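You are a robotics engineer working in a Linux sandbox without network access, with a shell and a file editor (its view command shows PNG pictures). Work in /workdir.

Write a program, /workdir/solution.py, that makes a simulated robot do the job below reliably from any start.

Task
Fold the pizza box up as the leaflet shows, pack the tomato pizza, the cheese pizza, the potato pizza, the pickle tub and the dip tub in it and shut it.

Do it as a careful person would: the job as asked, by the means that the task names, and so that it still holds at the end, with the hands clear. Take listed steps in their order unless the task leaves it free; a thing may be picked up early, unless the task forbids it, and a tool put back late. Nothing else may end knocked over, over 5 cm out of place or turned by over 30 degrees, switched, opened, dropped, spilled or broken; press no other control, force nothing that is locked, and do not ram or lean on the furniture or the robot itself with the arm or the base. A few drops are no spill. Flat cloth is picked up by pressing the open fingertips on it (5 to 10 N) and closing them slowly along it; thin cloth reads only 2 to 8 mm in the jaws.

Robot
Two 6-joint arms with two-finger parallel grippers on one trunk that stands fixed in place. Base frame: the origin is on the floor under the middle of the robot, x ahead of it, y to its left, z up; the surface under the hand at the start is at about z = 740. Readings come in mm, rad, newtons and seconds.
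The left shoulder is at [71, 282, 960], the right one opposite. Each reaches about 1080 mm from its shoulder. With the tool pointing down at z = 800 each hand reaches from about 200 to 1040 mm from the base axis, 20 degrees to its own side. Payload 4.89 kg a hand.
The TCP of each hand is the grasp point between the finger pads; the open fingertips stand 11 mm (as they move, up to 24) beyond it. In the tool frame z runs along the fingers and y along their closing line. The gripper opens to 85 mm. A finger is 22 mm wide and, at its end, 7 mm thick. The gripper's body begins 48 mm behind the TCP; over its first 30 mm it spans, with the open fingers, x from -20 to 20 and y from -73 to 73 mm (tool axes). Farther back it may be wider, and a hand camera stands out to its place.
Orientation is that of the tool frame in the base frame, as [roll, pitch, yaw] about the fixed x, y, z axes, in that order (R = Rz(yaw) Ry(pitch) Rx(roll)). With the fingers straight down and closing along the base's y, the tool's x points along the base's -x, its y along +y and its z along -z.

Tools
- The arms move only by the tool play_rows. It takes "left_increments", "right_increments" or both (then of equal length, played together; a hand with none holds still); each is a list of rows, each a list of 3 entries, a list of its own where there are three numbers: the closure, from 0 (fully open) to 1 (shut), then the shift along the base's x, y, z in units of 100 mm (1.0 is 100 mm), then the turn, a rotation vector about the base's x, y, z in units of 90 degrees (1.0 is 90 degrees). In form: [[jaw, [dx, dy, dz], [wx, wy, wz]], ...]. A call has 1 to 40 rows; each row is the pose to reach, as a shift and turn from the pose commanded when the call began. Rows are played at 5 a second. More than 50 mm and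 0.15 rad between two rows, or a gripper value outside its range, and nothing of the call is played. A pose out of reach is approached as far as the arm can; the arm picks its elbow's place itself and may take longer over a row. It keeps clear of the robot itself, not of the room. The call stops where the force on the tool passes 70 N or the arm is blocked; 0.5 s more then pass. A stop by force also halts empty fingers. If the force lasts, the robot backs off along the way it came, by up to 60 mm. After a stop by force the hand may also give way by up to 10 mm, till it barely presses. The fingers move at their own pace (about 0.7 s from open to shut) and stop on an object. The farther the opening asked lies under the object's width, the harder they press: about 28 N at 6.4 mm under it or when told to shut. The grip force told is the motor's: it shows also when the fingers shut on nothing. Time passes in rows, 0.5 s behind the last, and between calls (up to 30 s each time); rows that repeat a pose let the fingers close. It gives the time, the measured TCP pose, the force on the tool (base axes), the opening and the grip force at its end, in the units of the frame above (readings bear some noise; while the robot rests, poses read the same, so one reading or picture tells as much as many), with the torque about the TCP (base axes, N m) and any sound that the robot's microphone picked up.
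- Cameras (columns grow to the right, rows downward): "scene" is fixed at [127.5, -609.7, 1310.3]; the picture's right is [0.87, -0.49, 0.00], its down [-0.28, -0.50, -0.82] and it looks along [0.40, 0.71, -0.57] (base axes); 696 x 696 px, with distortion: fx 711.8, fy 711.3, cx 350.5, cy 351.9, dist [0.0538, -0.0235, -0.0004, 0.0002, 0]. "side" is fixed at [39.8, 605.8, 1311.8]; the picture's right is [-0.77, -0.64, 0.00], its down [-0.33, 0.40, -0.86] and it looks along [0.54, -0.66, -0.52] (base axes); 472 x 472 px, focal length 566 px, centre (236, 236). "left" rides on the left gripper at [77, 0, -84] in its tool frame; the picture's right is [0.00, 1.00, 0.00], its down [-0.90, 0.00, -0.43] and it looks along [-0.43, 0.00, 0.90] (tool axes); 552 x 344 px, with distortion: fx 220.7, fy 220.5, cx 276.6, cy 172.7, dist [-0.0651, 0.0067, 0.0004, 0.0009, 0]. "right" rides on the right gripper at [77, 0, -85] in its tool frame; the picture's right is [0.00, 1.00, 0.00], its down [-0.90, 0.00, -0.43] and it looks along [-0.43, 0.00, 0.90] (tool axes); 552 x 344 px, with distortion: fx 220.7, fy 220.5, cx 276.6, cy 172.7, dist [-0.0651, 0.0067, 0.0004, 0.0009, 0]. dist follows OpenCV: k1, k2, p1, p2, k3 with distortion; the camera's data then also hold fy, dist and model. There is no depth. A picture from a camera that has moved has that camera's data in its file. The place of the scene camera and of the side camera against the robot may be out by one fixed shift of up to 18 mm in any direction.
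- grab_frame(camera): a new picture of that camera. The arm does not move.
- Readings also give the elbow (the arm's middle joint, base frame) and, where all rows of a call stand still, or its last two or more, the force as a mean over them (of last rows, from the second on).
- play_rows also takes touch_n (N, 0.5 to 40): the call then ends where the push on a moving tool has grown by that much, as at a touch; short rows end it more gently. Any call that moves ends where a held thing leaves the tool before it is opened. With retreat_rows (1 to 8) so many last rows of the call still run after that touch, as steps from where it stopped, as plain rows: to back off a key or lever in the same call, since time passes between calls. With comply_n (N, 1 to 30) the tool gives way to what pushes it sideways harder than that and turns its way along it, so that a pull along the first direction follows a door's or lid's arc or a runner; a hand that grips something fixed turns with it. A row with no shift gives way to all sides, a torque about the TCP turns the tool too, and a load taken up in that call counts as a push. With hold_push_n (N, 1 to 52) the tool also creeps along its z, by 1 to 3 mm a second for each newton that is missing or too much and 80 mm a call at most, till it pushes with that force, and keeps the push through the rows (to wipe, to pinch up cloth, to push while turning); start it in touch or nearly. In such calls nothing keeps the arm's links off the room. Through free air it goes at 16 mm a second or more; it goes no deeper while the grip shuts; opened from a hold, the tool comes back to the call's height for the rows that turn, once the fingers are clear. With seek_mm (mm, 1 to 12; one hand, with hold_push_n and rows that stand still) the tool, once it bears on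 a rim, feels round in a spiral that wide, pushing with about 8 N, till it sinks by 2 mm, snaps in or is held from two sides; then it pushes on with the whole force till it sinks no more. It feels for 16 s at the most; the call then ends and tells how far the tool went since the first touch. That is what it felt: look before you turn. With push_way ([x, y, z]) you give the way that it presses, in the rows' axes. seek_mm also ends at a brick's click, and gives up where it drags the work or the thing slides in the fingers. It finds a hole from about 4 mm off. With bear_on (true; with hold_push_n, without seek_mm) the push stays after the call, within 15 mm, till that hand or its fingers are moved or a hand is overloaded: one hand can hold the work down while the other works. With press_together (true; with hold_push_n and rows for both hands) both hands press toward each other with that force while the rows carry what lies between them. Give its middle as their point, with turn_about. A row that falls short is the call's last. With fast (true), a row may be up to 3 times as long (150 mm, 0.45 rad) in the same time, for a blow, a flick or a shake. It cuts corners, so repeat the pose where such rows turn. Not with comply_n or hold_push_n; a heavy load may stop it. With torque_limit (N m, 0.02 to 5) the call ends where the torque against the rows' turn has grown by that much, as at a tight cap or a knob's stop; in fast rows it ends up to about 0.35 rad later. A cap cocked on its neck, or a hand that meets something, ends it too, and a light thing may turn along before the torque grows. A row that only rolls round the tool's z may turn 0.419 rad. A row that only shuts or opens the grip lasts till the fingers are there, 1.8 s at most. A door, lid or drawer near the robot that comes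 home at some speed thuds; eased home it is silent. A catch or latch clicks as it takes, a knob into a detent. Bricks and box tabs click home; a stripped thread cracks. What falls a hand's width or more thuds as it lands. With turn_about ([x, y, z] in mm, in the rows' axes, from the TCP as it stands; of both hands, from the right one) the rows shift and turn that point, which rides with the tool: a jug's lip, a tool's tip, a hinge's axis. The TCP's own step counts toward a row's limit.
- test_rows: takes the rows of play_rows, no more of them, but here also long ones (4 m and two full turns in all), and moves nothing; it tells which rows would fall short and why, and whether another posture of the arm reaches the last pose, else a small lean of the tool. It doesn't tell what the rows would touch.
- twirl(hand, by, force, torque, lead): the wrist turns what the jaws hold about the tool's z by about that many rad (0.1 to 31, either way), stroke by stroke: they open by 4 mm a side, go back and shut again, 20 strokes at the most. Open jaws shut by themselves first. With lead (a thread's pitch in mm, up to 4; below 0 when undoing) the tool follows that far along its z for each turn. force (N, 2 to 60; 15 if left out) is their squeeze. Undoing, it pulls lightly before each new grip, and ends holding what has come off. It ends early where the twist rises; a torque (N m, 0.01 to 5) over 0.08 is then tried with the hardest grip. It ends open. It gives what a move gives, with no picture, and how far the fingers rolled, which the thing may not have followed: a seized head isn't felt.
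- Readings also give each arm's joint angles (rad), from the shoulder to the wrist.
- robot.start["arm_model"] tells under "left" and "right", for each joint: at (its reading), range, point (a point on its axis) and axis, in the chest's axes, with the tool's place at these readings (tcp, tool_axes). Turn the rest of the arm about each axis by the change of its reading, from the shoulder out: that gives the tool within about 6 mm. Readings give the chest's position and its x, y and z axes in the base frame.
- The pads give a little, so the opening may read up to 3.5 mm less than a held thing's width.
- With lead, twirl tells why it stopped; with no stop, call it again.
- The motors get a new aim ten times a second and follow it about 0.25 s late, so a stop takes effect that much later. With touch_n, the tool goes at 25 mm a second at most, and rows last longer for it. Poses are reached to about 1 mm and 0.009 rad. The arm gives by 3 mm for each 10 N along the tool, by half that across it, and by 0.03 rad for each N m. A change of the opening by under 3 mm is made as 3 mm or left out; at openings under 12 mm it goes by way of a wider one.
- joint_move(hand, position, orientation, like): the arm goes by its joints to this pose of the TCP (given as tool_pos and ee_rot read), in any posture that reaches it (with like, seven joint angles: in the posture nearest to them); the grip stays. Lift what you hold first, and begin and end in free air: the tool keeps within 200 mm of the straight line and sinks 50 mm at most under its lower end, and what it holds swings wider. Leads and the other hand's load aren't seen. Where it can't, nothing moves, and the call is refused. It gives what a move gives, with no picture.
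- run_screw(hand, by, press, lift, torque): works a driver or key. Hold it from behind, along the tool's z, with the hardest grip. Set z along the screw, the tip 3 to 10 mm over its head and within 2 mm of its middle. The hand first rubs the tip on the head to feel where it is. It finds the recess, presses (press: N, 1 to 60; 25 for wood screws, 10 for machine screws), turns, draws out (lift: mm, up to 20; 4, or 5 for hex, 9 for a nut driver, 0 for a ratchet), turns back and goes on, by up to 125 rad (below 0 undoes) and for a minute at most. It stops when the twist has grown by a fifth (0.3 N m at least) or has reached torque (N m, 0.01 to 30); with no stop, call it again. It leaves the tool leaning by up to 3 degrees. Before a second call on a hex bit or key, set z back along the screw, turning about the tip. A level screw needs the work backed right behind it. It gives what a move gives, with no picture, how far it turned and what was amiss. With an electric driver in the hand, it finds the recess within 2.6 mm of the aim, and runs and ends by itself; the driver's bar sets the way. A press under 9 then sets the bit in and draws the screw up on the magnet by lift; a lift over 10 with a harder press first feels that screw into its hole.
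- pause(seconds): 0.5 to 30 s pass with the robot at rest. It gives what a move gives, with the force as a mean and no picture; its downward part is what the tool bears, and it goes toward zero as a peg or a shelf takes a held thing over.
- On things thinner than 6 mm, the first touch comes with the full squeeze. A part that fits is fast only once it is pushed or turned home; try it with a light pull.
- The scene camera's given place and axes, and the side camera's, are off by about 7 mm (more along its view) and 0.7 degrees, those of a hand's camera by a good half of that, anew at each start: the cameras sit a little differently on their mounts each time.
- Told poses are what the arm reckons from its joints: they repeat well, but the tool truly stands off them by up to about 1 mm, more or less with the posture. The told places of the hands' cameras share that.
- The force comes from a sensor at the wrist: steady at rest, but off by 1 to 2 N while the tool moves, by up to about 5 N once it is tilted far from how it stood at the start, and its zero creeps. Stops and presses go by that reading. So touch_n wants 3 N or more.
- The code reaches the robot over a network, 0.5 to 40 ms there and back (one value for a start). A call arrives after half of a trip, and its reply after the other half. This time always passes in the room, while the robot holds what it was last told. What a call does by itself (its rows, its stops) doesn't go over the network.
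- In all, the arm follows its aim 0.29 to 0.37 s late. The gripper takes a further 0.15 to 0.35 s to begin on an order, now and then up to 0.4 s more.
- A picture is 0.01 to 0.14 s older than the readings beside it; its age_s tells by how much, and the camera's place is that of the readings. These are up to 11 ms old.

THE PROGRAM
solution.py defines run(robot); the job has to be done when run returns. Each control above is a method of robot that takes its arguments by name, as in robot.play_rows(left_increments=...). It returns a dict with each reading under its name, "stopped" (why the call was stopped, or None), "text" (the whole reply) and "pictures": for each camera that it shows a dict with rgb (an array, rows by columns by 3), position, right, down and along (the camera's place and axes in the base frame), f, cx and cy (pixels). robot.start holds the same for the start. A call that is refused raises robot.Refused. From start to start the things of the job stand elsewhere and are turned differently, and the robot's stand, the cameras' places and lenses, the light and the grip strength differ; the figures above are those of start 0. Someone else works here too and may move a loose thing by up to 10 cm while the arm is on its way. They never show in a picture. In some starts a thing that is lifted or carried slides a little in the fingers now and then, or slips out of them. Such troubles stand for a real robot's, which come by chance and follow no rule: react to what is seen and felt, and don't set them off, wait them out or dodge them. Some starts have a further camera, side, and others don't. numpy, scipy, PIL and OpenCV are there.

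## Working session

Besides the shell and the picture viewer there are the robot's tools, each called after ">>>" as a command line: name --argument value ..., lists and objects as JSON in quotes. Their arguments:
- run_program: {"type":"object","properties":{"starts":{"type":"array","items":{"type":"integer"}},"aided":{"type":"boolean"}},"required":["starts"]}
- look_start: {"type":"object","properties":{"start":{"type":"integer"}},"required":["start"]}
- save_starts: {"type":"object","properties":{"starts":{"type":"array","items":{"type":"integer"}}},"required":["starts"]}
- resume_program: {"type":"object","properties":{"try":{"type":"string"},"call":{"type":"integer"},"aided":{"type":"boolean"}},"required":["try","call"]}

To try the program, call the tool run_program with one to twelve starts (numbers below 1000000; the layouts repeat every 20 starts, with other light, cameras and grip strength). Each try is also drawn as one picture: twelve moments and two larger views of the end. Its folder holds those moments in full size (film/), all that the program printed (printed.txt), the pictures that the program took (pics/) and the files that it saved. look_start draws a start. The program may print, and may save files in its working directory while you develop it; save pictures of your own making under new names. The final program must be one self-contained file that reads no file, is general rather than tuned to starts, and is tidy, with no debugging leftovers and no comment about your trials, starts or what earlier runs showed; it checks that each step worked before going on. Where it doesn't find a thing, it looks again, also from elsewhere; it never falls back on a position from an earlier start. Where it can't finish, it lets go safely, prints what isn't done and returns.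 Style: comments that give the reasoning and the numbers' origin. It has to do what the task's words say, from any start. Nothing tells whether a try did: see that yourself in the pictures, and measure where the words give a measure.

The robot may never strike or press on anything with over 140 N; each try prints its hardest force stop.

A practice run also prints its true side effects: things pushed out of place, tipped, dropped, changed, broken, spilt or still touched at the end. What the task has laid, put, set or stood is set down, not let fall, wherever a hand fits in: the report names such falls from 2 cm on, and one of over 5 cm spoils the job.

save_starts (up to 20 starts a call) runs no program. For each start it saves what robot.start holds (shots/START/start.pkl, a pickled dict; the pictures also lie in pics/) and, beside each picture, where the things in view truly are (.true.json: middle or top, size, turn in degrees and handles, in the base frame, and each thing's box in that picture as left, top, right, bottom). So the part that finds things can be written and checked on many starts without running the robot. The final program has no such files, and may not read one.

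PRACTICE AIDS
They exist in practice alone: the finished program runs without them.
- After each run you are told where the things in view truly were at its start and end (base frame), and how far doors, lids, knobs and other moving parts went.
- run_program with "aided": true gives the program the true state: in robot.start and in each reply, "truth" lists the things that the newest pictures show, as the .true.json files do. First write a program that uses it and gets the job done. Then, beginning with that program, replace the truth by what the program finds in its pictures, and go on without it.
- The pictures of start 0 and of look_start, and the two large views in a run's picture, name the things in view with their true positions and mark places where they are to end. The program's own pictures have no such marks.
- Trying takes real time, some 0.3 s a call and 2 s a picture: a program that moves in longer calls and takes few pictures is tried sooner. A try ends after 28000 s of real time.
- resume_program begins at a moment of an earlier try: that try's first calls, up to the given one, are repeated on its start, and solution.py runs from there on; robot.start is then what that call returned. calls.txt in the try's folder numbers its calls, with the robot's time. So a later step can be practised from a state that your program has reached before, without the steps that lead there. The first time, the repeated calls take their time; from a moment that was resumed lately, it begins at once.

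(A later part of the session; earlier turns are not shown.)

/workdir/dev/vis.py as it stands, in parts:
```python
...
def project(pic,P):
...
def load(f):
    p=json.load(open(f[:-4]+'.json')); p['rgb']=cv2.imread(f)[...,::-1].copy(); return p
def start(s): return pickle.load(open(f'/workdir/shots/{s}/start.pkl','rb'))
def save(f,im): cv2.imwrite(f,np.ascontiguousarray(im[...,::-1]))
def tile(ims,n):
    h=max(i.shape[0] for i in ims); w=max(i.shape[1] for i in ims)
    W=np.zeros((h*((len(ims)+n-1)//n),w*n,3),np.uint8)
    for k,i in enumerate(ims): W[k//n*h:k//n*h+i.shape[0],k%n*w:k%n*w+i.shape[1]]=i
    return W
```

>>> resume_program --try "009_start3" --call 36 --aided true

```text
start 3: the program ran to its end; ended at 67 s after 20 calls; force stops 1, the hardest at 70 N; side effects: pz box is still touched; picture: runs/010_start3/film.png
truly, at the start (base frame, mm): pizza box middle [550.0, -67.0, 741.0], turned 174.0 degrees; tomato pizza middle [810.0, 116.0, 750.0], turned 43.0 degrees; pizza box inside top [550.0, -68.0, 743.0], turned 174.0 degrees; cheese pizza middle [818.0, -146.0, 750.0], turned 156.0 degrees; potato pizza middle [691.0, -403.0, 750.0], turned -111.0 degrees; pickle tub middle [789.0, -29.0, 750.0], turned -7.0 degrees; dip tub middle [799.0, -314.0, 750.0], turned 50.0 degrees; pizza box lid flap middle [516.0, -399.0, 741.0], turned to 0.0 degrees (shut 90.0, open 0.0); pizza box lid middle [527.0, -293.0, 741.0], turned to 0.0 degrees (shut 90.0, open 0.0); pizza box left lid wing middle [627.0, -306.0, 741.0], turned to 0.0 degrees (shut 90.0, open 0.0); pizza box right lid wing middle [426.0, -286.0, 741.0], turned to 0.0 degrees (shut 90.0, open 0.0); chicken bite middle [492.0, -510.0, 758.0], turned -90.0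 degrees; small croquette middle [570.0, -515.0, 759.0], turned -90.0 degrees; pizza box back wall middle [538.0, -182.0, 741.0], turned to -0.0 degrees (shut 90.0, open 0.0); pizza box left back ear middle [649.0, -193.0, 741.0], turned to 0.0 degrees (shut 90.0, open 0.0); pizza box right back ear middle [428.0, -170.0, 741.0], turned to 0.0 degrees (shut 90.0, open 0.0)
truly, at the end (base frame, mm): pizza box middle [516.0, -62.0, 741.0], turned 180.0 degrees; tomato pizza middle [810.0, 116.0, 750.0], turned 43.0 degrees; pizza box inside top [516.0, -64.0, 743.0], turned 180.0 degrees; cheese pizza middle [818.0, -146.0, 750.0], turned 156.0 degrees; potato pizza middle [691.0, -403.0, 750.0], turned -111.0 degrees; pickle tub middle [789.0, -29.0, 750.0], turned -7.0 degrees; dip tub middle [799.0, -314.0, 750.0], turned 50.0 degrees; pizza box left side middle [627.0, -62.0, 742.0], turned to 0.3 degrees (shut 90.0, open 0.0); pizza box front wall middle [516.0, 54.0, 742.0], turned to 0.0 degrees (shut 90.0, open 0.0); pizza box back wall middle [516.0, -178.0, 741.0], turned to 0.0 degrees (shut 90.0, open 0.0); pizza box wall top middle [516.0, 82.0, 742.0], turned to 0.0 degrees (shut 90.0, open 0.0); pizza box right side middle [429.0, -62.0, 766.0], turned to 89.2 degrees (shut 90.0, open 0.0); pizza box left back ear middle [627.0, -178.0, 742.0], turned to 0.4 degrees (shut 90.0, open 0.0); pizza box left front ear middle [627.0, 55.0, 742.0], turned to 0.0 degrees (shut 90.0, open 0.0); pizza box inner wall middle [516.0, 110.0, 742.0], turned to 0.0 degrees (shut 90.0, open 0.0); pizza box right front ear middle [411.0, 49.0, 766.0], turned to -39.1 degrees (shut 90.0, open 0.0)
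truly, parts that move: pizza box lid flap turns from 90 (shut) to 0 (open) degrees: 0 at the start, 0 to 0 on the way, 0 at the end; pizza box lid turns from 90 (shut) to 0 (open) degrees: 0 at the start, 0 to 0 on the way, -0 at the end; pizza box left lid wing turns from 90 (shut) to 0 (open) degrees: 0 at the start, 0 to 0 on the way, 0 at the end; pizza box right lid wing turns from 90 (shut) to 0 (open) degrees: 0 at the start, 0 to 0 on the way, 0 at the end; pizza box back wall turns from 90 (shut) to 0 (open) degrees: -0 at the start, -0 to 0.2 on the way, 0 at the end; pizza box left back ear turns from 90 (shut) to 0 (open) degrees: 0 at the start, 0 to 0.4 on the way, 0.4 at the end; pizza box right back ear turns from 90 (shut) to 0 (open) degrees: 0 at the start, -78.9 to 0.3 on the way, -39.2 at the end; pizza box right side turns from 90 (shut) to 0 (open) degrees: 0 at the start, 0 to 161.8 on the way, 89.2 at the end
 [74.1 20.  56.2] [ 4.  -1.5  2.4] [-1.4 -1.2 25.5] right side=129  box [513.0, -66.0, 741.0]179.0 8
held [128.3  19.6  48.8] [-0.2  0.1  0.8] [-1.2 -1.5 25.3] right side=76  box [513.0, -66.0, 741.0]180.0 33
 [67.  19.5 49.6] [10.5  1.1 11.6] [-1.6 -1.5 25.2] right side=143 right back ear=-16 right front ear=-16  box [513.0, -66.0, 741.0]180.0 40
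 [61.3 19.5 39.4] [ 9.   3.7 17.6] [-2.6 -0.8 24.1] right side=160 right back ear=-74 right front ear=-74  box [513.0, -66.0, 741.0]180.0 44
SHORT right [-2.3  0.6 11.4]
 [60.7 19.5 38.3] [14.8  2.8 30.8] [-2.5 -1.9 24.9] right side=162 right back ear=-79 right front ear=-79  box [513.0, -66.0, 741.0]180.0 48
released [123.3  19.2  54.1] [-0.5  0.3  0.8] [-1.6 -1.9 25. ] right side=90 right back ear=-39 right front ear=-39  box [513.0, -66.0, 741.0]180.0 57
STOP stopped in row 10 (left hand): the held thing left the tool; the commanded pose is now the measured one
STOP row 1 (right hand): the force on the tool changed
 [-19.2  19.1 101.5] [0.6 0.5 1. ] [ 0.3 -1.5  3.5]  65
STOP stopped in row 4 (right hand): the force on the tool passed its limit at 70 N (the readings are from after the stop); the commanded pose is now the measured one
lift [-10.2  19.7  27.6] [0.9 0.7 3. ] [ 1.  -0.4  2.3] right side=89 right back ear=-39  box [512.0, -62.0, 741.0]180.0 68
 [-45.1  20.4  27.9] [2.4 3.5 2.5] [-1.1 -3.8  2. ] right side=89 right front ear=-39  box [516.0, -62.0, 741.0]180.0 73
```

View /workdir/runs/010_start3/film.png

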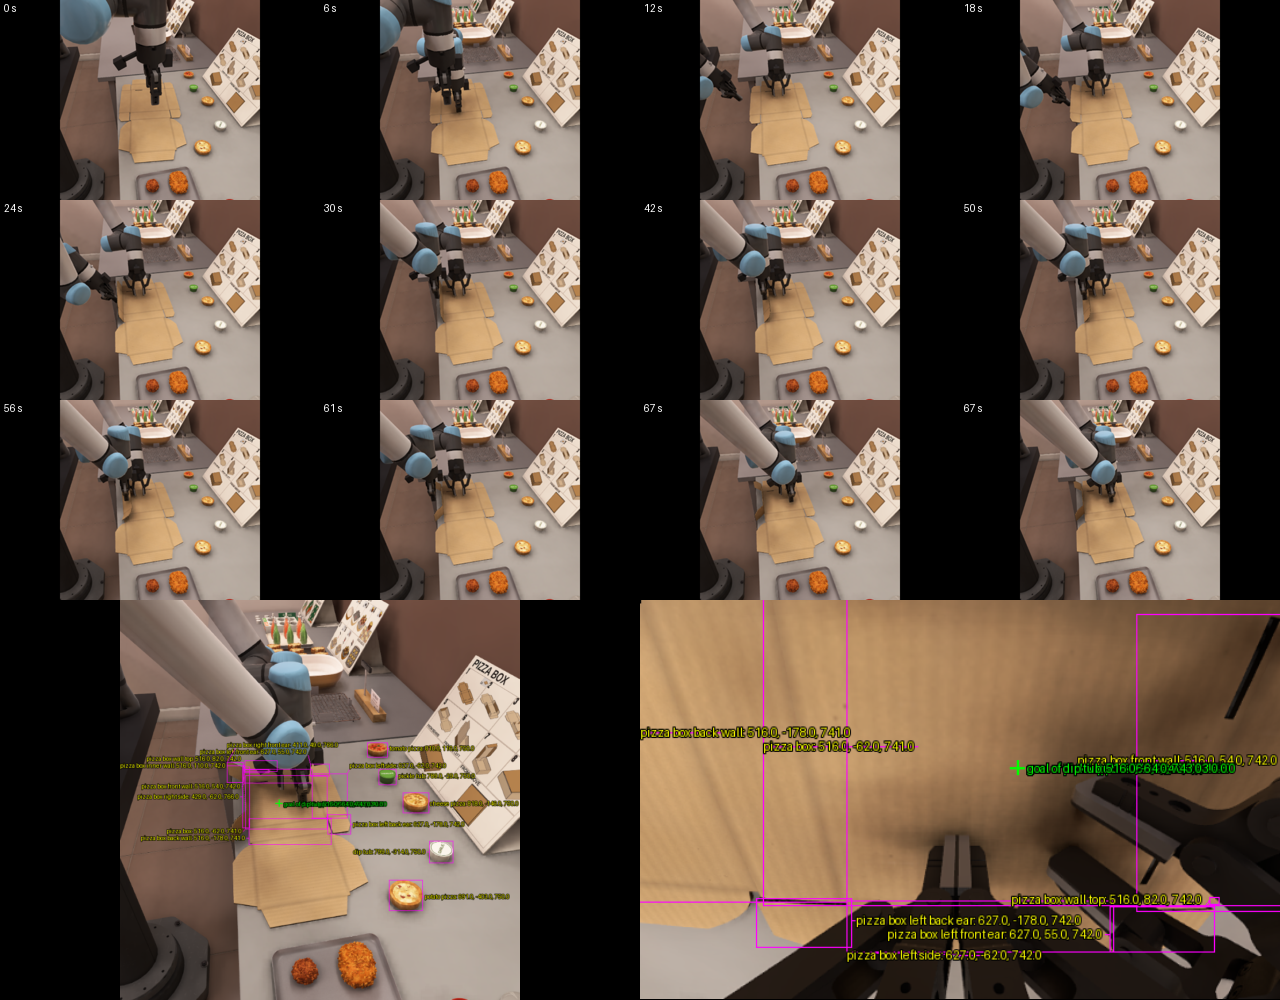

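```bash
cd /workdir
cat > dev/lib1.py <<'E'
import numpy as np, cv2, json, time
from scipy.spatial.transform import Rotation as Rot
np.set_printoptions(precision=1,suppress=True,linewidth=200)
X,Y,Z=np.eye(3)
H=('left','right')
def unit(v): v=np.array(v,float); return v/np.linalg.norm(v)
def rot(axis,deg): return Rot.from_rotvec(unit(axis)*np.radians(deg)).as_matrix()
def sind(a): return np.sin(np.radians(a))
def cosd(a): return np.cos(np.radians(a))
def axes(along,cam):
    z=unit(along); x=unit(np.array(cam,float)-z*np.dot(cam,z)); return np.c_[x,np.cross(z,x),z]
def reach(w): return float(np.interp(w,[0,20,42.5,65,85],[23.9,23.9,22.3,17.8,10.7]))
class Stop(Exception): pass
class Bot:
    def __init__(s,robot):
        s.r=robot; s.last=robot.start; s.p={}; s.R={}; s.j={}
        for h in H:
            s.sync(h); w=robot.start[h+'_width']; s.j[h]=0. if w>84 else 1. if w<2 else 1-w/85
    def sync(s,h):
        s.p[h]=np.array(s.last[h+'_tool_pos'],float); s.R[h]=Rot.from_euler('xyz',s.last[h+'_ee_rot']).as_matrix()
    def path(s,P,step=45,ang=.14,**kw):
        n=max(len(v) for v in P.values()); rows={h:[] for h in P}; cur={h:(s.p[h],s.R[h],s.j[h]) for h in P}
        for i in range(n):
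            nx={}
            for h,v in P.items():
                w=v[min(i,len(v)-1)]; w=tuple(w)+(None,)*(3-len(w))
                nx[h]=tuple(c if a is None else a for a,c in zip(w,cur[h]))
            d={h:(np.array(nx[h][0])-cur[h][0],Rot.from_matrix(nx[h][1]@cur[h][1].T).as_rotvec()) for h in P}
            m=max(1,int(np.ceil(max(max(np.linalg.norm(a)/step,np.linalg.norm(b)/ang) for a,b in d.values()))))
            for k in range(1,m+1):
                for h in P: rows[h].append((cur[h][0]+d[h][0]*k/m,Rot.from_rotvec(d[h][1]*k/m).as_matrix()@cur[h][1],cur[h][2]+(nx[h][2]-cur[h][2])*k/m))
            cur=nx
        N=len(next(iter(rows.values())))
        for a in range(0,N,40):
            arg={h+'_increments':[[float(np.clip(j,0,1)),list((p-s.p[h])/100),list(Rot.from_matrix(R@s.R[h].T).as_rotvec()/(np.pi/2))] for p,R,j in rows[h][a:a+40]] for h in P}
            s.last=s.r.play_rows(**arg,**kw)
            for h in P: s.p[h],s.R[h],s.j[h]=rows[h][a:a+40][-1]
            ex=[l for l in s.last['text'].split('\n') if not l.startswith(('t:','left_','right_','chest','left joints','right joints','stopped in','stops so far'))]
            if ex: print('TXT',ex)
            if s.last['stopped']:
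                for h in P: s.sync(h)
                if 'as much' not in s.last['stopped']: raise Stop(s.last['stopped'])
                break
        if 'hold_push_n' in kw:
            for h in P: s.sync(h)
        for h in P:
            e=np.array(s.last[h+'_tool_pos'])-s.p[h]
            if np.linalg.norm(e)>8: print('SHORT',h,e)
        return s.last
    def go(s,h,*w,**kw): return s.path({h:list(w)},**kw)
    def F(s,h): return np.array(s.last[h+'_ft_force'])
    def pos(s,h): return np.array(s.last[h+'_tool_pos'])
def truth(robot,cams=('scene',)):
    T={}
    for c in cams:
        for t in robot.grab_frame(camera=c)['truth']: T[t['name'].replace('pizza box ','')]=t
    return T
def angles(T): return ' '.join(f"{n}={t['now']:.0f}" for n,t in T.items() if 'now' in t and abs(t['now'])>0.9)+'  box '+str(T.get('pizza box',{}).get('centre'))+str(T.get('pizza box',{}).get('yaw'))
class Box:
    """x toward the robot, y toward the lid, z up from the table."""
    def __init__(s,c,yaw):
        s.c=np.array([c[0],c[1],740.]); s.B=rot(Z,yaw)
        s.front,s.lid='left','right'
        if s.B[1,1]>0: s.B[:,0]*=-1; s.front,s.lid='right','left'
    def W(s,*p): return s.c+s.B@np.array(p,float).ravel()
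    def L(s,p): return s.B.T@(np.array(p)-s.c)
    def pose(s,p,along=(0,0,-1),cam=(1,0,0),w=0,off=(0,0,0)):
        """p: fingertip middle + off (box axes)"""
        R=axes(s.B@np.array(along,float),s.B@np.array(cam,float))
        return (s.W(np.array(p,float)-np.array(off,float))-R[:,2]*reach(w),R,1-w/85)
E
cat dev/lib1.py > solution.py; cat >> solution.py <<'E'
def run(robot):
    b=Bot(robot); t0=time.time()
    T={t['name']:t for t in robot.start['truth']}
    bx=Box(T['pizza box']['centre'],T['pizza box']['yaw'])
    # photograph the left hand with the right camera
    P=np.array([560,120,900.])
    Rr=axes([0,.9,.43],[0,.43,-.9])
    cam=P+[0,-230,70]
    b.path({'right':[(cam-Rr@[77,0,-85],Rr,1)],'left':[(P,axes(-Z,-X),1)]})
    robot.grab_frame(camera='right')
    for j in (1,.5,0):
        b.go('left',(P,axes(-Z,-Y),j),(None,),(None,),(None,)); robot.grab_frame(camera='right'); print(b.last['left_width'])
    b.path({'right':[([500,-300,1000],axes(-Z,-X),1)],'left':[bx.pose((0,0,60))]})
    for a in (0,10,20,35,50):
        al=(0,sind(a),-cosd(a))
        b.go('left',bx.pose((0,0,15),al)); b.go('left',bx.pose((0,0,0),al),step=2,touch_n=3)
        print(a,b.pos('left')[2]-743,b.F('left'))
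    print(time.time()-t0)
E
```

```text
(no output)
```

>>> run_program --starts '[4]' --aided true

```text
start 4: the program ran to its end; ended at 33 s after 19 calls; force stops 0; side effects: none; picture: runs/011_start4/film.png
truly, at the start (base frame, mm): pizza box middle [573.0, 74.0, 741.0], turned -179.0 degrees; tomato pizza middle [774.0, 33.0, 750.0], turned 125.0 degrees; pizza box inside top [573.0, 72.0, 743.0], turned -179.0 degrees; cheese pizza middle [790.0, -258.0, 750.0], turned 56.0 degrees; potato pizza middle [772.0, 156.0, 750.0], turned 110.0 degrees; pickle tub middle [729.0, 255.0, 750.0], turned -178.0 degrees; dip tub middle [765.0, -143.0, 750.0], turned 103.0 degrees; pizza box inner wall middle [569.0, 245.0, 741.0], turned to 0.0 degrees (shut 90.0, open 0.0); pizza box left lid wing middle [679.0, -154.0, 741.0], turned to 0.0 degrees (shut 90.0, open 0.0); pizza box wall top middle [569.0, 218.0, 741.0], turned to -0.0 degrees (shut 90.0, open 0.0); pizza box lid middle [578.0, -154.0, 741.0], turned to 0.0 degrees (shut 90.0, open 0.0); pizza box lid flap middle [581.0, -260.0, 741.0], turned to 0.0 degrees (shut 90.0, open 0.0); pizza box front wall middle [570.0, 190.0, 741.0], turned to -0.0 degrees (shut 90.0, open 0.0); pizza box left front ear middle [681.0, 194.0, 741.0], turned to -0.0 degrees (shut 90.0, open 0.0); pizza box left back ear middle [687.0, -39.0, 741.0], turned to 0.0 degrees (shut 90.0, open 0.0); pizza box back wall middle [576.0, -43.0, 741.0], turned to -0.0 degrees (shut 90.0, open 0.0)
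truly, at the end (base frame, mm): pizza box middle [573.0, 74.0, 741.0], turned -179.0 degrees; tomato pizza middle [774.0, 33.0, 750.0], turned 125.0 degrees; pizza box inside top [573.0, 72.0, 743.0], turned -179.0 degrees; cheese pizza middle [790.0, -258.0, 750.0], turned 56.0 degrees; potato pizza middle [772.0, 156.0, 750.0], turned 110.0 degrees; pickle tub middle [729.0, 255.0, 750.0], turned -178.0 degrees; dip tub middle [765.0, -143.0, 750.0], turned 103.0 degrees; pizza box front wall middle [570.0, 190.0, 741.0], turned to -0.0 degrees (shut 90.0, open 0.0); pizza box wall top middle [569.0, 218.0, 741.0], turned to -0.0 degrees (shut 90.0, open 0.0); pizza box left side middle [684.0, 76.0, 741.0], turned to 0.0 degrees (shut 90.0, open 0.0); pizza box right side middle [462.0, 71.0, 741.0], turned to 0.0 degrees (shut 90.0, open 0.0); pizza box left front ear middle [681.0, 194.0, 741.0], turned to -0.0 degrees (shut 90.0, open 0.0); pizza box inner wall middle [569.0, 245.0, 741.0], turned to 0.0 degrees (shut 90.0, open 0.0); pizza box right front ear middle [459.0, 188.0, 741.0], turned to -0.0 degrees (shut 90.0, open 0.0); pizza box back wall middle [576.0, -43.0, 741.0], turned to -0.0 degrees (shut 90.0, open 0.0); pizza box left back ear middle [687.0, -39.0, 741.0], turned to 0.0 degrees (shut 90.0, open 0.0)
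truly, parts that move: pizza box inner wall turns from 90 (shut) to 0 (open) degrees: 0 at the start, 0 to 0 on the way, 0 at the end; pizza box left lid wing turns from 90 (shut) to 0 (open) degrees: 0 at the start, 0 to 0 on the way, 0 at the end; pizza box wall top turns from 90 (shut) to 0 (open) degrees: -0 at the start, -0 to -0 on the way, -0 at the end; pizza box lid turns from 90 (shut) to 0 (open) degrees: 0 at the start, 0 to 0 on the way, 0 at the end; pizza box lid flap turns from 90 (shut) to 0 (open) degrees: 0 at the start, 0 to 0 on the way, 0 at the end; pizza box front wall turns from 90 (shut) to 0 (open) degrees: -0 at the start, -0 to -0 on the way, -0 at the end; pizza box left front ear turns from 90 (shut) to 0 (open) degrees: -0 at the start, -0 to -0 on the way, -0 at the end; pizza box left back ear turns from 90 (shut) to 0 (open) degrees: 0 at the start, 0 to 0 on the way, 0 at the end
TXT ['right hand out of reach, approached as far as the arm can: row 15 (row 15: joint 4 at its end (1 is at the shoulder); short by 10.0 mm and 0.14 rad)']
SHORT right [ 20.1 -21.4 -11.4]
SHORT left [ 6.5 25.8 10.5]
SHORT left [ 6.5 25.5 10.5]
0.0
SHORT left [ 6.5 25.5 10.5]
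42.5
SHORT left [ 6.5 25.5 10.5]
84.7
SHORT right [ 20.8 -21.3 -10.8]
SHORT left [ 6.4 25.9 10.9]
SHORT left [ 6.3 25.9 11.2]
SHORT left [ 6.7 25.8 11. ]
0 31.899999999999977 [-0.1 -0.4  0.6]
SHORT left [ 6.9 26.  10.7]
SHORT left [ 7.  26.  10.4]
10 30.899999999999977 [-0.3 -0.5  0.6]
SHORT left [ 6.8 25.6 10.7]
SHORT left [ 6.2 26.  10.8]
20 30.299999999999955 [-0.5 -0.2  0.8]
SHORT left [ 6.6 25.7 10.9]
SHORT left [ 6.7 25.6 10.5]
35 27.100000000000023 [-0.1 -0.4  1.4]
SHORT left [ 6.  25.8 10.5]
SHORT left [ 6.4 25.6 10.3]
50 22.700000000000045 [-0.4 -0.8  2. ]
46.71531271934509
```

```bash
cd /workdir; ls runs/011_start4/pics; python3 -c "
import sys; sys.path.insert(0,'dev')
from vis import *
ims=[]
for f in sorted(glob.glob('runs/011_start4/pics/*_right.png'))[1:]:
    p=load(f); print(p['position'],p['along'],p['right'])
    ims.append(cv2.resize(p['rgb'][0:300,130:430],None,fx=2.3,fy=2.3,interpolation=cv2.INTER_CUBIC))
save('/tmp/a.png',tile(ims,2))
"
```

```text
000_left.json
000_left.png
000_right.json
000_right.png
000_scene.json
000_scene.png
000_side.json
000_side.png
002_right.json
002_right.png
005_right.json
005_right.png
007_right.json
007_right.png
009_right.json
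009_right.png
[543.2, -155.5, 980.5] [0.3071, 0.7872, 0.5347] [-0.9486, 0.2088, 0.2375]
[543.4, -155.5, 980.6] [0.307, 0.7873, 0.5347] [-0.9486, 0.2081, 0.2383]
[543.4, -155.5, 980.6] [0.307, 0.7873, 0.5347] [-0.9486, 0.2081, 0.2383]
[543.4, -155.5, 980.6] [0.307, 0.7873, 0.5347] [-0.9486, 0.2081, 0.2383]
```

View /tmp/a.png

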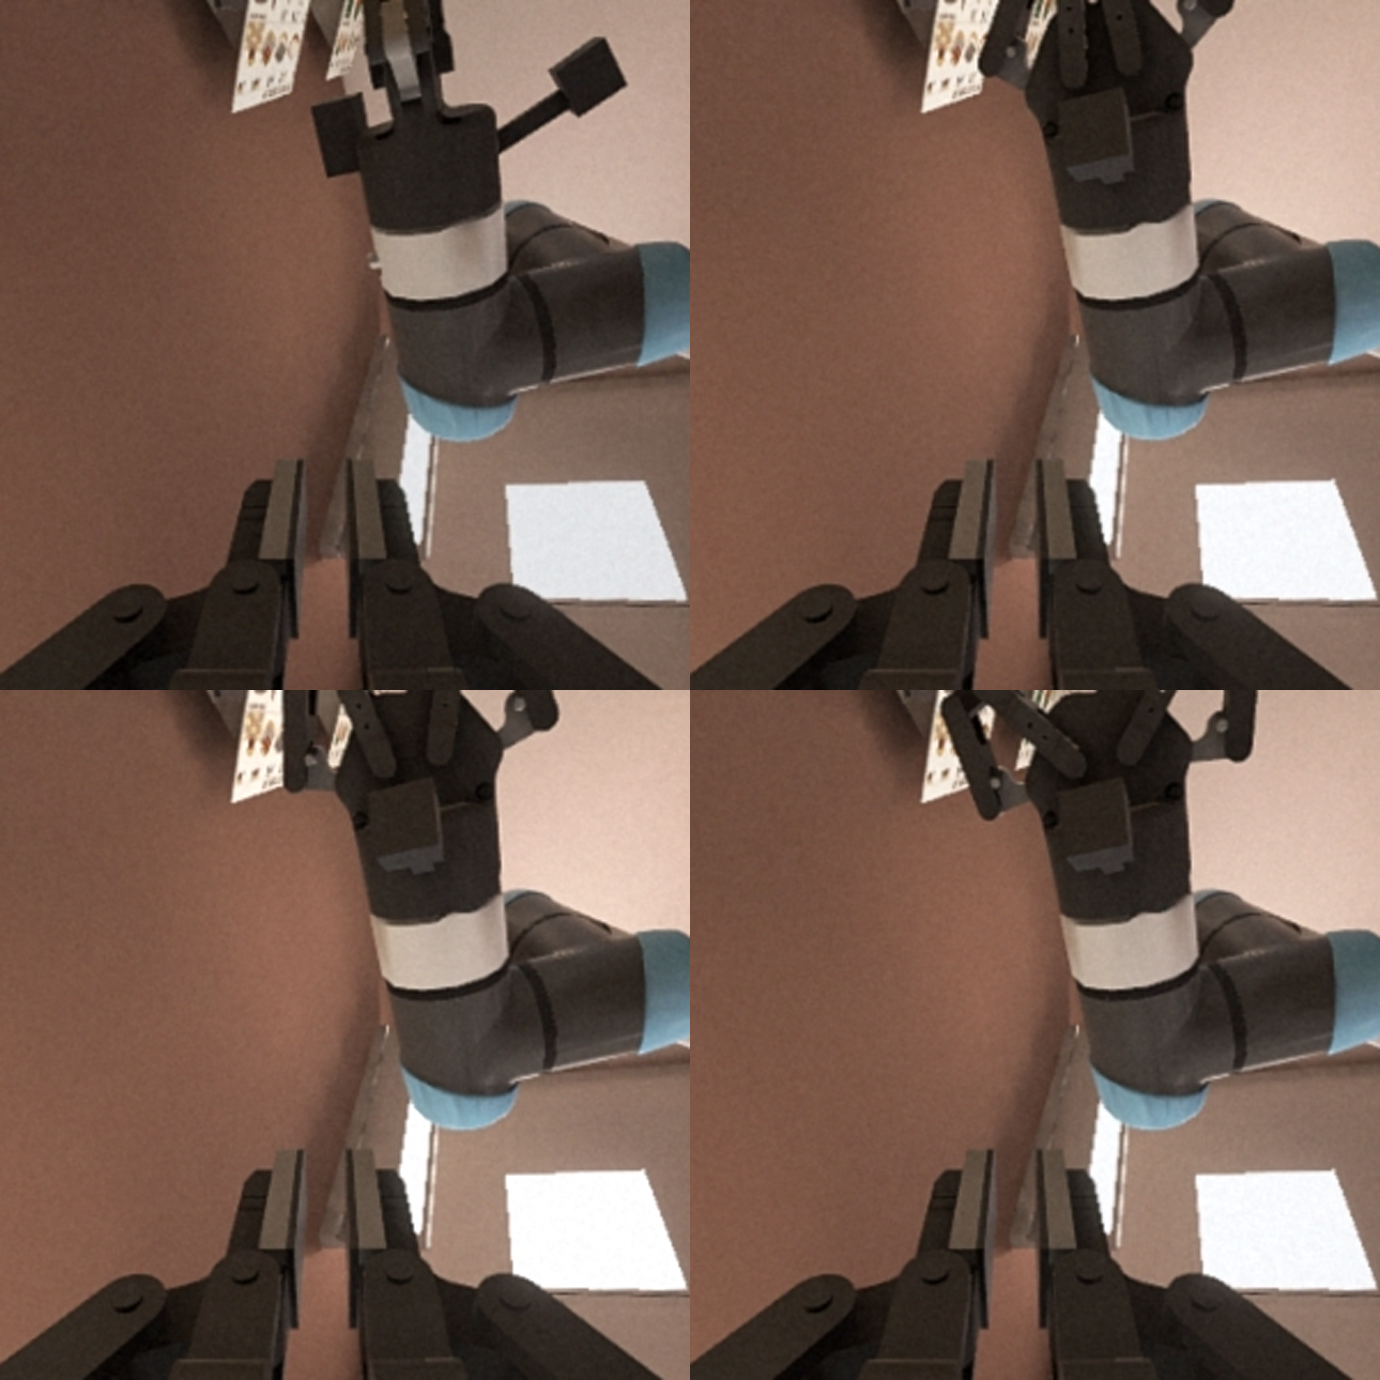

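```bash
cd /workdir
python3 - <<'E'
s=open('/workdir/dev/lib1.py').read()
s=s.replace("            if ex: print('TXT',ex)\n","            if ex:\n                print('TXT',ex)\n                if any('out of reach' in l for l in ex): raise Stop(ex)\n")
open('/workdir/dev/lib1.py','w').write(s)
E
cat dev/lib1.py > solution.py; cat >> solution.py <<'E'
def run(robot):
    b=Bot(robot); t0=time.time()
    T={t['name']:t for t in robot.start['truth']}
    bx=Box(T['pizza box']['centre'],T['pizza box']['yaw']); A,Bh=bx.front,bx.lid
    N={446:9,473:12,425:12,509:15}[int(bx.c[0])]
    def rep(tag,pic=False): print(tag,bx.L(b.pos(Bh)),bx.B.T@b.F(Bh),bx.B.T@b.F(A),angles(truth(robot,['side'])) if pic else '',round(time.time()-t0))
    al=(0,sind(30),-cosd(30))
    b.path({A:[bx.pose((0,-20,80),al),bx.pose((0,-20,7),al)],Bh:[bx.pose((-160,60,150)),bx.pose((-160,0,60))]})
    b.go(A,*[(None,)]*6,hold_push_n=35,bear_on=True,push_way=[0,0,-1])
    L=49.6
    for s in (-1,1):
        b.go(Bh,bx.pose((s*155,-10,30)),bx.pose((s*155,-10,6)),bx.pose((s*155,-10,-.2)),step=25)
        b.go(Bh,bx.pose((s*140,-10,-.2)),step=2,touch_n=4); rep('edge')
        e=s*bx.L(b.pos(Bh))[0]
        b.go(Bh,*[bx.pose((s*(e-L+(L-3)*cosd(a)),-10,L*sind(a))) for a in (0,0,1,4,8,12,17,22,27,32,38,44,50,55)],hold_push_n=N,push_way=list(-s*bx.B@X)); rep('lift',True)
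        def arc(a,y=45,d=10):
            lean=np.interp(a,[25,75],[25,0]); u=np.array([s*sind(lean),0,cosd(lean)]); n=np.array([-s*cosd(lean),0,sind(lean)])
            r=L if a+lean<90 else L-d
            C=np.array([s*(86.4+r*cosd(a)+1.5*sind(a)),y,1.5+r*sind(a)-1.5*cosd(a)])
            return bx.pose(C-(d*u if a+lean<90 else 0)-11*n,-u)
        b.go(Bh,bx.pose((s*160,-10,30)),step=12); rep('free',True)
        p=arc(25)
        b.go(Bh,(p[0]+bx.B@X*s*12,p[1]),*[arc(a) for a in list(range(25,136,8))+[138]],step=20); rep('over')
        robot.pause(seconds=4)
        b.go(Bh,*[arc(a) for a in range(130,59,-14)],bx.pose((s*140,110,90)),step=30); rep('rest',True)
        if s<0: b.go(Bh,bx.pose((150,110,90)))
E
```

```text
(no output)
```

>>> run_program --starts '[1,16,6]' --aided true

```text
start 1: the program ran to its end; ended at 47 s after 23 calls; force stops 0; side effects: pz box is still touched; picture: runs/012_start1/film.png
truly, at the start (base frame, mm): pizza box middle [446.0, 108.0, 741.0], turned -175.0 degrees; tomato pizza middle [715.0, 140.0, 750.0], turned 161.0 degrees; pizza box inside top [446.0, 106.0, 743.0], turned -175.0 degrees; cheese pizza middle [709.0, 32.0, 750.0], turned 150.0 degrees; potato pizza middle [713.0, -93.0, 750.0], turned 161.0 degrees; pickle tub middle [677.0, 241.0, 750.0], turned 35.0 degrees; dip tub middle [715.0, -184.0, 750.0], turned -140.0 degrees; pizza box left front ear middle [547.0, 234.0, 741.0], turned to -0.0 degrees (shut 90.0, open 0.0); pizza box left lid wing middle [565.0, -114.0, 741.0], turned to 0.0 degrees (shut 90.0, open 0.0); pizza box inner wall middle [433.0, 279.0, 741.0], turned to 0.0 degrees (shut 90.0, open 0.0); pizza box wall top middle [435.0, 252.0, 741.0], turned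 to -0.0 degrees (shut 90.0, open 0.0); pizza box front wall middle [437.0, 224.0, 741.0], turned to -0.0 degrees (shut 90.0, open 0.0); pizza box left side middle [557.0, 117.0, 741.0], turned to 0.0 degrees (shut 90.0, open 0.0); pizza box lid flap middle [473.0, -225.0, 741.0], turned to 0.0 degrees (shut 90.0, open 0.0); pizza box lid middle [464.0, -119.0, 741.0], turned to 0.0 degrees (shut 90.0, open 0.0); pizza box left back ear middle [566.0, 1.0, 741.0], turned to 0.0 degrees (shut 90.0, open 0.0)
truly, at the end (base frame, mm): pizza box middle [447.0, 108.0, 741.0], turned -176.0 degrees; tomato pizza middle [715.0, 140.0, 750.0], turned 161.0 degrees; pizza box inside top [447.0, 106.0, 743.0], turned -176.0 degrees; cheese pizza middle [709.0, 32.0, 750.0], turned 150.0 degrees; potato pizza middle [713.0, -93.0, 750.0], turned 161.0 degrees; pickle tub middle [677.0, 241.0, 750.0], turned 35.0 degrees; dip tub middle [715.0, -184.0, 750.0], turned -140.0 degrees; pizza box front wall middle [438.0, 224.0, 741.0], turned to 0.0 degrees (shut 90.0, open 0.0); pizza box wall top middle [435.0, 251.0, 742.0], turned to -0.0 degrees (shut 90.0, open 0.0); pizza box right back ear middle [345.0, -16.0, 742.0], turned to 0.0 degrees (shut 90.0, open 0.0); pizza box right side middle [336.0, 99.0, 742.0], turned to 1.2 degrees (shut 90.0, open 0.0); pizza box left side middle [557.0, 116.0, 741.0], turned to 0.0 degrees (shut 90.0, open 0.0); pizza box inner wall middle [433.0, 279.0, 742.0], turned to -0.0 degrees (shut 90.0, open 0.0); pizza box right front ear middle [327.0, 216.0, 742.0], turned to 0.0 degrees (shut 90.0, open 0.0); pizza box left front ear middle [548.0, 233.0, 742.0], turned to 0.0 degrees (shut 90.0, open 0.0); pizza box back wall middle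 [456.0, -8.0, 741.0], turned to 0.1 degrees (shut 90.0, open 0.0)
truly, parts that move: pizza box left front ear turns from 90 (shut) to 0 (open) degrees: -0 at the start, -0 to -0 on the way, 0 at the end; pizza box left lid wing turns from 90 (shut) to 0 (open) degrees: 0 at the start, 0 to 0 on the way, 0 at the end; pizza box inner wall turns from 90 (shut) to 0 (open) degrees: 0 at the start, 0 to 0 on the way, -0 at the end; pizza box wall top turns from 90 (shut) to 0 (open) degrees: -0 at the start, -0 to -0 on the way, -0 at the end; pizza box front wall turns from 90 (shut) to 0 (open) degrees: -0 at the start, -0 to -0 on the way, 0 at the end; pizza box left side turns from 90 (shut) to 0 (open) degrees: 0 at the start, 0 to 0.3 on the way, 0 at the end; pizza box lid flap turns from 90 (shut) to 0 (open) degrees: 0 at the start, 0 to 0 on the way, 0 at the end; pizza box lid turns from 90 (shut) to 0 (open) degrees: 0 at the start, 0 to 0 on the way, 0 at the end
edge [-146.8   -9.7   24.1] [-2.4  0.4 -0.4] [ 5.4  0.1 34.2]  16
lift [-109.5   -9.9   64.5] [-0.3 -0.4 -1.2] [ 4.6  0.3 33.9]   box [446.0, 108.0, 741.0]-175.0 29
free [-160.1   -9.3   53.9] [0.4 0.3 0.3] [ 5.1  0.5 34.6]   box [446.0, 108.0, 741.0]-175.0 34
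over [-69.1  45.   52.9] [-0.2  0.1 -0.2] [ 4.8  0.4 34.3]  43
rest [-140.2  109.7  113.2] [ 0.2 -0.6 -0.4] [ 3.9 -1.5 34.4]   box [446.0, 108.0, 741.0]-175.0 61
edge [153.9 -10.7  23.8] [-0.6  0.5  2. ] [ 2.9 -1.8 34.2]  72
lift [106.9  -9.8  64.3] [ 0.5  0.1 -0.8] [ 3.5 -1.6 34.3] right side=1  box [447.0, 108.0, 741.0]-176.0 81
free [160.2  -9.7  53.3] [-0.4 -0.3 -0.9] [ 3.  -1.6 34.1] right side=1  box [447.0, 108.0, 741.0]-176.0 86
over [69.2 44.5 52.6] [ 0.7  0.6 -0.8] [ 3.2 -1.4 34.4]  95
rest [140.7 110.  112.9] [-0.  -0.1 -0.2] [ 2.5 -1.6 33.8] right side=1  box [447.0, 108.0, 741.0]-176.0 109

start 16: the program ran to its end; ended at 48 s after 23 calls; force stops 0; side effects: pz box is still touched; picture: runs/012_start16/film.png
truly, at the start (base frame, mm): pizza box middle [473.0, 3.0, 741.0], turned 175.0 degrees; tomato pizza middle [749.0, 117.0, 750.0], turned 171.0 degrees; pizza box inside top [473.0, 2.0, 743.0], turned 175.0 degrees; cheese pizza middle [781.0, -15.0, 750.0], turned 79.0 degrees; potato pizza middle [751.0, -121.0, 750.0], turned 164.0 degrees; pickle tub middle [793.0, 213.0, 750.0], turned 169.0 degrees; dip tub middle [774.0, -252.0, 750.0], turned 20.0 degrees; pizza box left lid wing middle [555.0, -234.0, 741.0], turned to 0.0 degrees (shut 90.0, open 0.0); small croquette middle [520.0, -415.0, 759.0], turned -90.0 degrees; pizza box lid flap middle [446.0, -329.0, 741.0], turned to 0.0 degrees (shut 90.0, open 0.0); pizza box lid middle [455.0, -223.0, 741.0], turned to 0.0 degrees (shut 90.0, open 0.0); chicken bite middle [442.0, -410.0, 758.0], turned -90.0 degrees; pizza box left back ear middle [574.0, -121.0, 741.0], turned to 0.0 degrees (shut 90.0, open 0.0); pizza box left front ear middle [593.0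, 112.0, 741.0], turned to -0.0 degrees (shut 90.0, open 0.0); chicken bite middle [442.0, -477.0, 758.0], turned -90.0 degrees; glazed rib middle [520.0, -514.0, 758.0], turned -90.0 degrees
truly, at the end (base frame, mm): pizza box middle [475.0, 3.0, 741.0], turned 175.0 degrees; tomato pizza middle [749.0, 117.0, 750.0], turned 171.0 degrees; pizza box inside top [475.0, 1.0, 743.0], turned 175.0 degrees; cheese pizza middle [781.0, -15.0, 750.0], turned 79.0 degrees; potato pizza middle [751.0, -121.0, 750.0], turned 164.0 degrees; pickle tub middle [793.0, 213.0, 750.0], turned 169.0 degrees; dip tub middle [774.0, -252.0, 750.0], turned 20.0 degrees; pizza box front wall middle [485.0, 119.0, 741.0], turned to 0.0 degrees (shut 90.0, open 0.0); pizza box right side middle [383.0, 10.0, 765.0], turned to 76.8 degrees (shut 90.0, open 0.0); pizza box right back ear middle [374.0, -105.0, 765.0], turned to -0.1 degrees (shut 90.0, open 0.0); pizza box wall top middle [487.0, 146.0, 742.0], turned to -0.0 degrees (shut 90.0, open 0.0); pizza box left side middle [586.0, -6.0, 742.0], turned to 0.2 degrees (shut 90.0, open 0.0); pizza box right front ear middle [393.0, 127.0, 765.0], turned to -0.0 degrees (shut 90.0, open 0.0); pizza box left front ear middle [595.0, 111.0, 742.0], turned to 0.0 degrees (shut 90.0, open 0.0); pizza box inner wall middle [489.0, 174.0, 742.0], turned to -0.0 degrees (shut 90.0, open 0.0); pizza box back wall middle [466.0, -113.0, 741.0], turned to 0.1 degrees (shut 90.0, open 0.0)
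truly, parts that move: pizza box left lid wing turns from 90 (shut) to 0 (open) degrees: 0 at the start, 0 to 0 on the way, 0 at the end; pizza box lid flap turns from 90 (shut) to 0 (open) degrees: 0 at the start, 0 to 0 on the way, 0 at the end; pizza box lid turns from 90 (shut) to 0 (open) degrees: 0 at the start, 0 to 0 on the way, 0 at the end; pizza box left back ear turns from 90 (shut) to 0 (open) degrees: 0 at the start, 0 to 0 on the way, 0 at the end; pizza box left front ear turns from 90 (shut) to 0 (open) degrees: -0 at the start, -0 to -0 on the way, 0 at the end; pizza box front wall turns from 90 (shut) to 0 (open) degrees: -0 at the start, -0 to -0 on the way, 0 at the end; pizza box left side turns from 90 (shut) to 0 (open) degrees: 0 at the start, 0 to 0.9 on the way, 0.2 at the end; pizza box wall top turns from 90 (shut) to 0 (open) degrees: -0 at the start, -0 to -0 on the way, -0 at the end
edge [-145.5   -9.5   24.8] [-2.8  0.6 -0.4] [ 7.6 -2.  35.6]  16
lift [-107.6  -10.5   63.5] [-0.2  0.6  0.1] [ 6.9 -1.8 34.5]   box [473.0, 3.0, 741.0]175.0 27
free [-159.7   -9.3   54.1] [0.5 0.5 0.3] [ 7.5 -1.8 35.8]   box [473.0, 3.0, 741.0]175.0 32
over [-68.5  45.1  53.6] [-0.6  0.6  0.2] [ 6.6 -1.6 35.1]  41
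rest [-140.   110.3  113.9] [-0.2  0.2 -0.2] [ 6.6 -1.5 35.1]   box [473.0, 3.0, 741.0]175.0 59
edge [147.3 -10.1  23.6] [-0.4  0.8  0.7] [ 5.7 -1.4 34.8]  71
lift [125.5 -10.1  64.1] [-0.5  0.5  0.5] [ 0.2  1.4 33.5] right side=17  box [475.0, 3.0, 741.0]175.0 82
free [159.8 -10.1  54.4] [-0.4  0.5  0.4] [-0.1  1.5 33.2] right side=17  box [475.0, 3.0, 741.0]175.0 85
over [69.3 44.6 54.5] [3.  1.4 2.6] [-0.   1.5 33.8]  96
rest [140.  109.8 113.7] [-0.9  0.6 -0.4] [ 0.4  1.2 34.2] right side=77  box [475.0, 3.0, 741.0]175.0 112

start 6: the program ran to its end; ended at 48 s after 23 calls; force stops 0; side effects: pz box is still touched; picture: runs/012_start6/film.png
truly, at the start (base frame, mm): pizza box middle [509.0, 21.0, 741.0], turned -170.0 degrees; tomato pizza middle [765.0, 108.0, 750.0], turned 124.0 degrees; pizza box inside top [510.0, 20.0, 743.0], turned -170.0 degrees; cheese pizza middle [728.0, -128.0, 750.0], turned 83.0 degrees; potato pizza middle [749.0, -263.0, 750.0], turned 123.0 degrees; pickle tub middle [718.0, -27.0, 750.0], turned 129.0 degrees; dip tub middle [611.0, -397.0, 750.0], turned 17.0 degrees; pizza box lid flap middle [566.0, -308.0, 741.0], turned to 0.0 degrees (shut 90.0, open 0.0); pizza box front wall middle [490.0, 136.0, 741.0], turned to -0.0 degrees (shut 90.0, open 0.0); pizza box left front ear middle [599.0, 156.0, 741.0], turned to -0.0 degrees (shut 90.0, open 0.0); small croquette middle [520.0, -515.0, 759.0], turned -90.0 degrees; pizza box wall top middle [485.0, 164.0, 741.0], turned to -0.0 degrees (shut 90.0, open 0.0); pizza box inner wall middle [480.0, 191.0, 741.0], turned to 0.0 degrees (shut 90.0, open 0.0); pizza box left side middle [619.0, 40.0, 741.0], turned to 0.0 degrees (shut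 90.0, open 0.0); pizza box lid middle [548.0, -203.0, 741.0], turned to 0.0 degrees (shut 90.0, open 0.0); chicken bite middle [442.0, -510.0, 758.0], turned -90.0 degrees
truly, at the end (base frame, mm): pizza box middle [512.0, 22.0, 741.0], turned -170.0 degrees; tomato pizza middle [765.0, 108.0, 750.0], turned 124.0 degrees; pizza box inside top [512.0, 20.0, 743.0], turned -170.0 degrees; cheese pizza middle [728.0, -128.0, 750.0], turned 83.0 degrees; potato pizza middle [749.0, -263.0, 750.0], turned 123.0 degrees; pickle tub middle [718.0, -27.0, 750.0], turned 129.0 degrees; dip tub middle [611.0, -397.0, 750.0], turned 17.0 degrees; pizza box front wall middle [492.0, 136.0, 741.0], turned to 0.0 degrees (shut 90.0, open 0.0); pizza box wall top middle [487.0, 164.0, 742.0], turned to -0.0 degrees (shut 90.0, open 0.0); pizza box right back ear middle [422.0, -111.0, 742.0], turned to 0.1 degrees (shut 90.0, open 0.0); pizza box right side middle [402.0, 3.0, 741.0], turned to 0.0 degrees (shut 90.0, open 0.0); pizza box left side middle [622.0, 41.0, 741.0], turned to 0.0 degrees (shut 90.0, open 0.0); pizza box right front ear middle [383.0, 119.0, 742.0], turned to 0.0 degrees (shut 90.0, open 0.0); pizza box inner wall middle [483.0, 191.0, 742.0], turned to -0.0 degrees (shut 90.0, open 0.0); pizza box left front ear middle [601.0, 156.0, 742.0], turned to 0.0 degrees (shut 90.0, open 0.0); pizza box back wall middle [532.0, -93.0, 741.0], turned to 0.1 degrees (shut 90.0, open 0.0)
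truly, parts that move: pizza box lid flap turns from 90 (shut) to 0 (open) degrees: 0 at the start, 0 to 0 on the way, 0 at the end; pizza box front wall turns from 90 (shut) to 0 (open) degrees: -0 at the start, -0 to -0 on the way, 0 at the end; pizza box left front ear turns from 90 (shut) to 0 (open) degrees: -0 at the start, -0 to -0 on the way, 0 at the end; pizza box wall top turns from 90 (shut) to 0 (open) degrees: -0 at the start, -0 to -0 on the way, -0 at the end; pizza box inner wall turns from 90 (shut) to 0 (open) degrees: 0 at the start, 0 to 0 on the way, -0 at the end; pizza box left side turns from 90 (shut) to 0 (open) degrees: 0 at the start, 0 to 0.2 on the way, 0 at the end; pizza box lid turns from 90 (shut) to 0 (open) degrees: 0 at the start, 0 to 0 on the way, 0 at the end; pizza box right side turns from 90 (shut) to 0 (open) degrees: 0 at the start, 0 to 0.1 on the way, 0 at the end
edge [-146.9  -10.2   24.4] [-3.   0.4  0. ] [ 8.1 -2.  35.9]  17
lift [-104.1   -9.8   64.2] [-0.2  0.4 -0.3] [ 7.8 -1.3 36. ]   box [509.0, 21.0, 741.0]-170.0 28
free [-159.7   -9.6   54. ] [ 0.8  0.1 -0.4] [ 7.7 -1.1 35.8]   box [509.0, 21.0, 741.0]-170.0 33
over [-68.8  45.1  52.6] [ 0.  -0.3  1.1] [ 7.7 -1.6 35.6]  43
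rest [-139.7  110.2  113.2] [ 0.1 -0.7  0.2] [ 6.4  0.5 35.5]   box [510.0, 21.0, 741.0]-170.0 61
edge [153.3 -10.6  23.9] [-1.   0.5  0.1] [ 6.4  0.8 35.6]  72
lift [105.2  -9.6  63.3] [-0.1  0.2 -0.2] [ 0.5  0.9 34. ]   box [512.0, 22.0, 741.0]-170.0 82
free [159.3  -9.8  54.5] [0.3 0.  0. ] [ 0.6  1.  34. ]   box [512.0, 22.0, 741.0]-170.0 87
over [68.6 45.  53.2] [ 0.4 -0.3  0.4] [ 1.2  1.1 34.3]  96
rest [139.5 110.1 114.1] [-0.4  0.1 -0.3] [ 0.7  0.7 34. ]   box [512.0, 22.0, 741.0]-170.0 110
```

```bash
cd /workdir
python3 -c "
import sys; sys.path.insert(0,'dev')
from vis import *
def boxortho(pic,c,yaw,res=.5):
    xs=np.arange(-150,150,res); ys=np.arange(-215,370,res)
    a=np.radians(yaw); G=np.stack(np.broadcast_arrays(c[0]+xs[:,None]*np.cos(a)-ys[None]*np.sin(a),c[1]+xs[:,None]*np.sin(a)+ys[None]*np.cos(a),743.),-1)
    u=project(pic,G).astype(np.float32)
    o=cv2.remap(pic['rgb'],u[...,0],u[...,1],cv2.INTER_CUBIC)
    for y in range(-200,370,50): o[::6,int((y+215)/res)]=(0,0,255); cv2.putText(o,str(y),(int((y+215)/res),12),0,.4,(0,0,255))
    for x in range(-100,150,50): o[int((x+150)/res),::6]=(0,0,255)
    return o
ims=[boxortho(start(12)['pictures']['scene'],(580,45),167),boxortho(load('runs/002_start0/pics/009_right.png'),(463,76),148)]
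save('/tmp/a.png',tile(ims,1))
"
```

```text
(no output)
```

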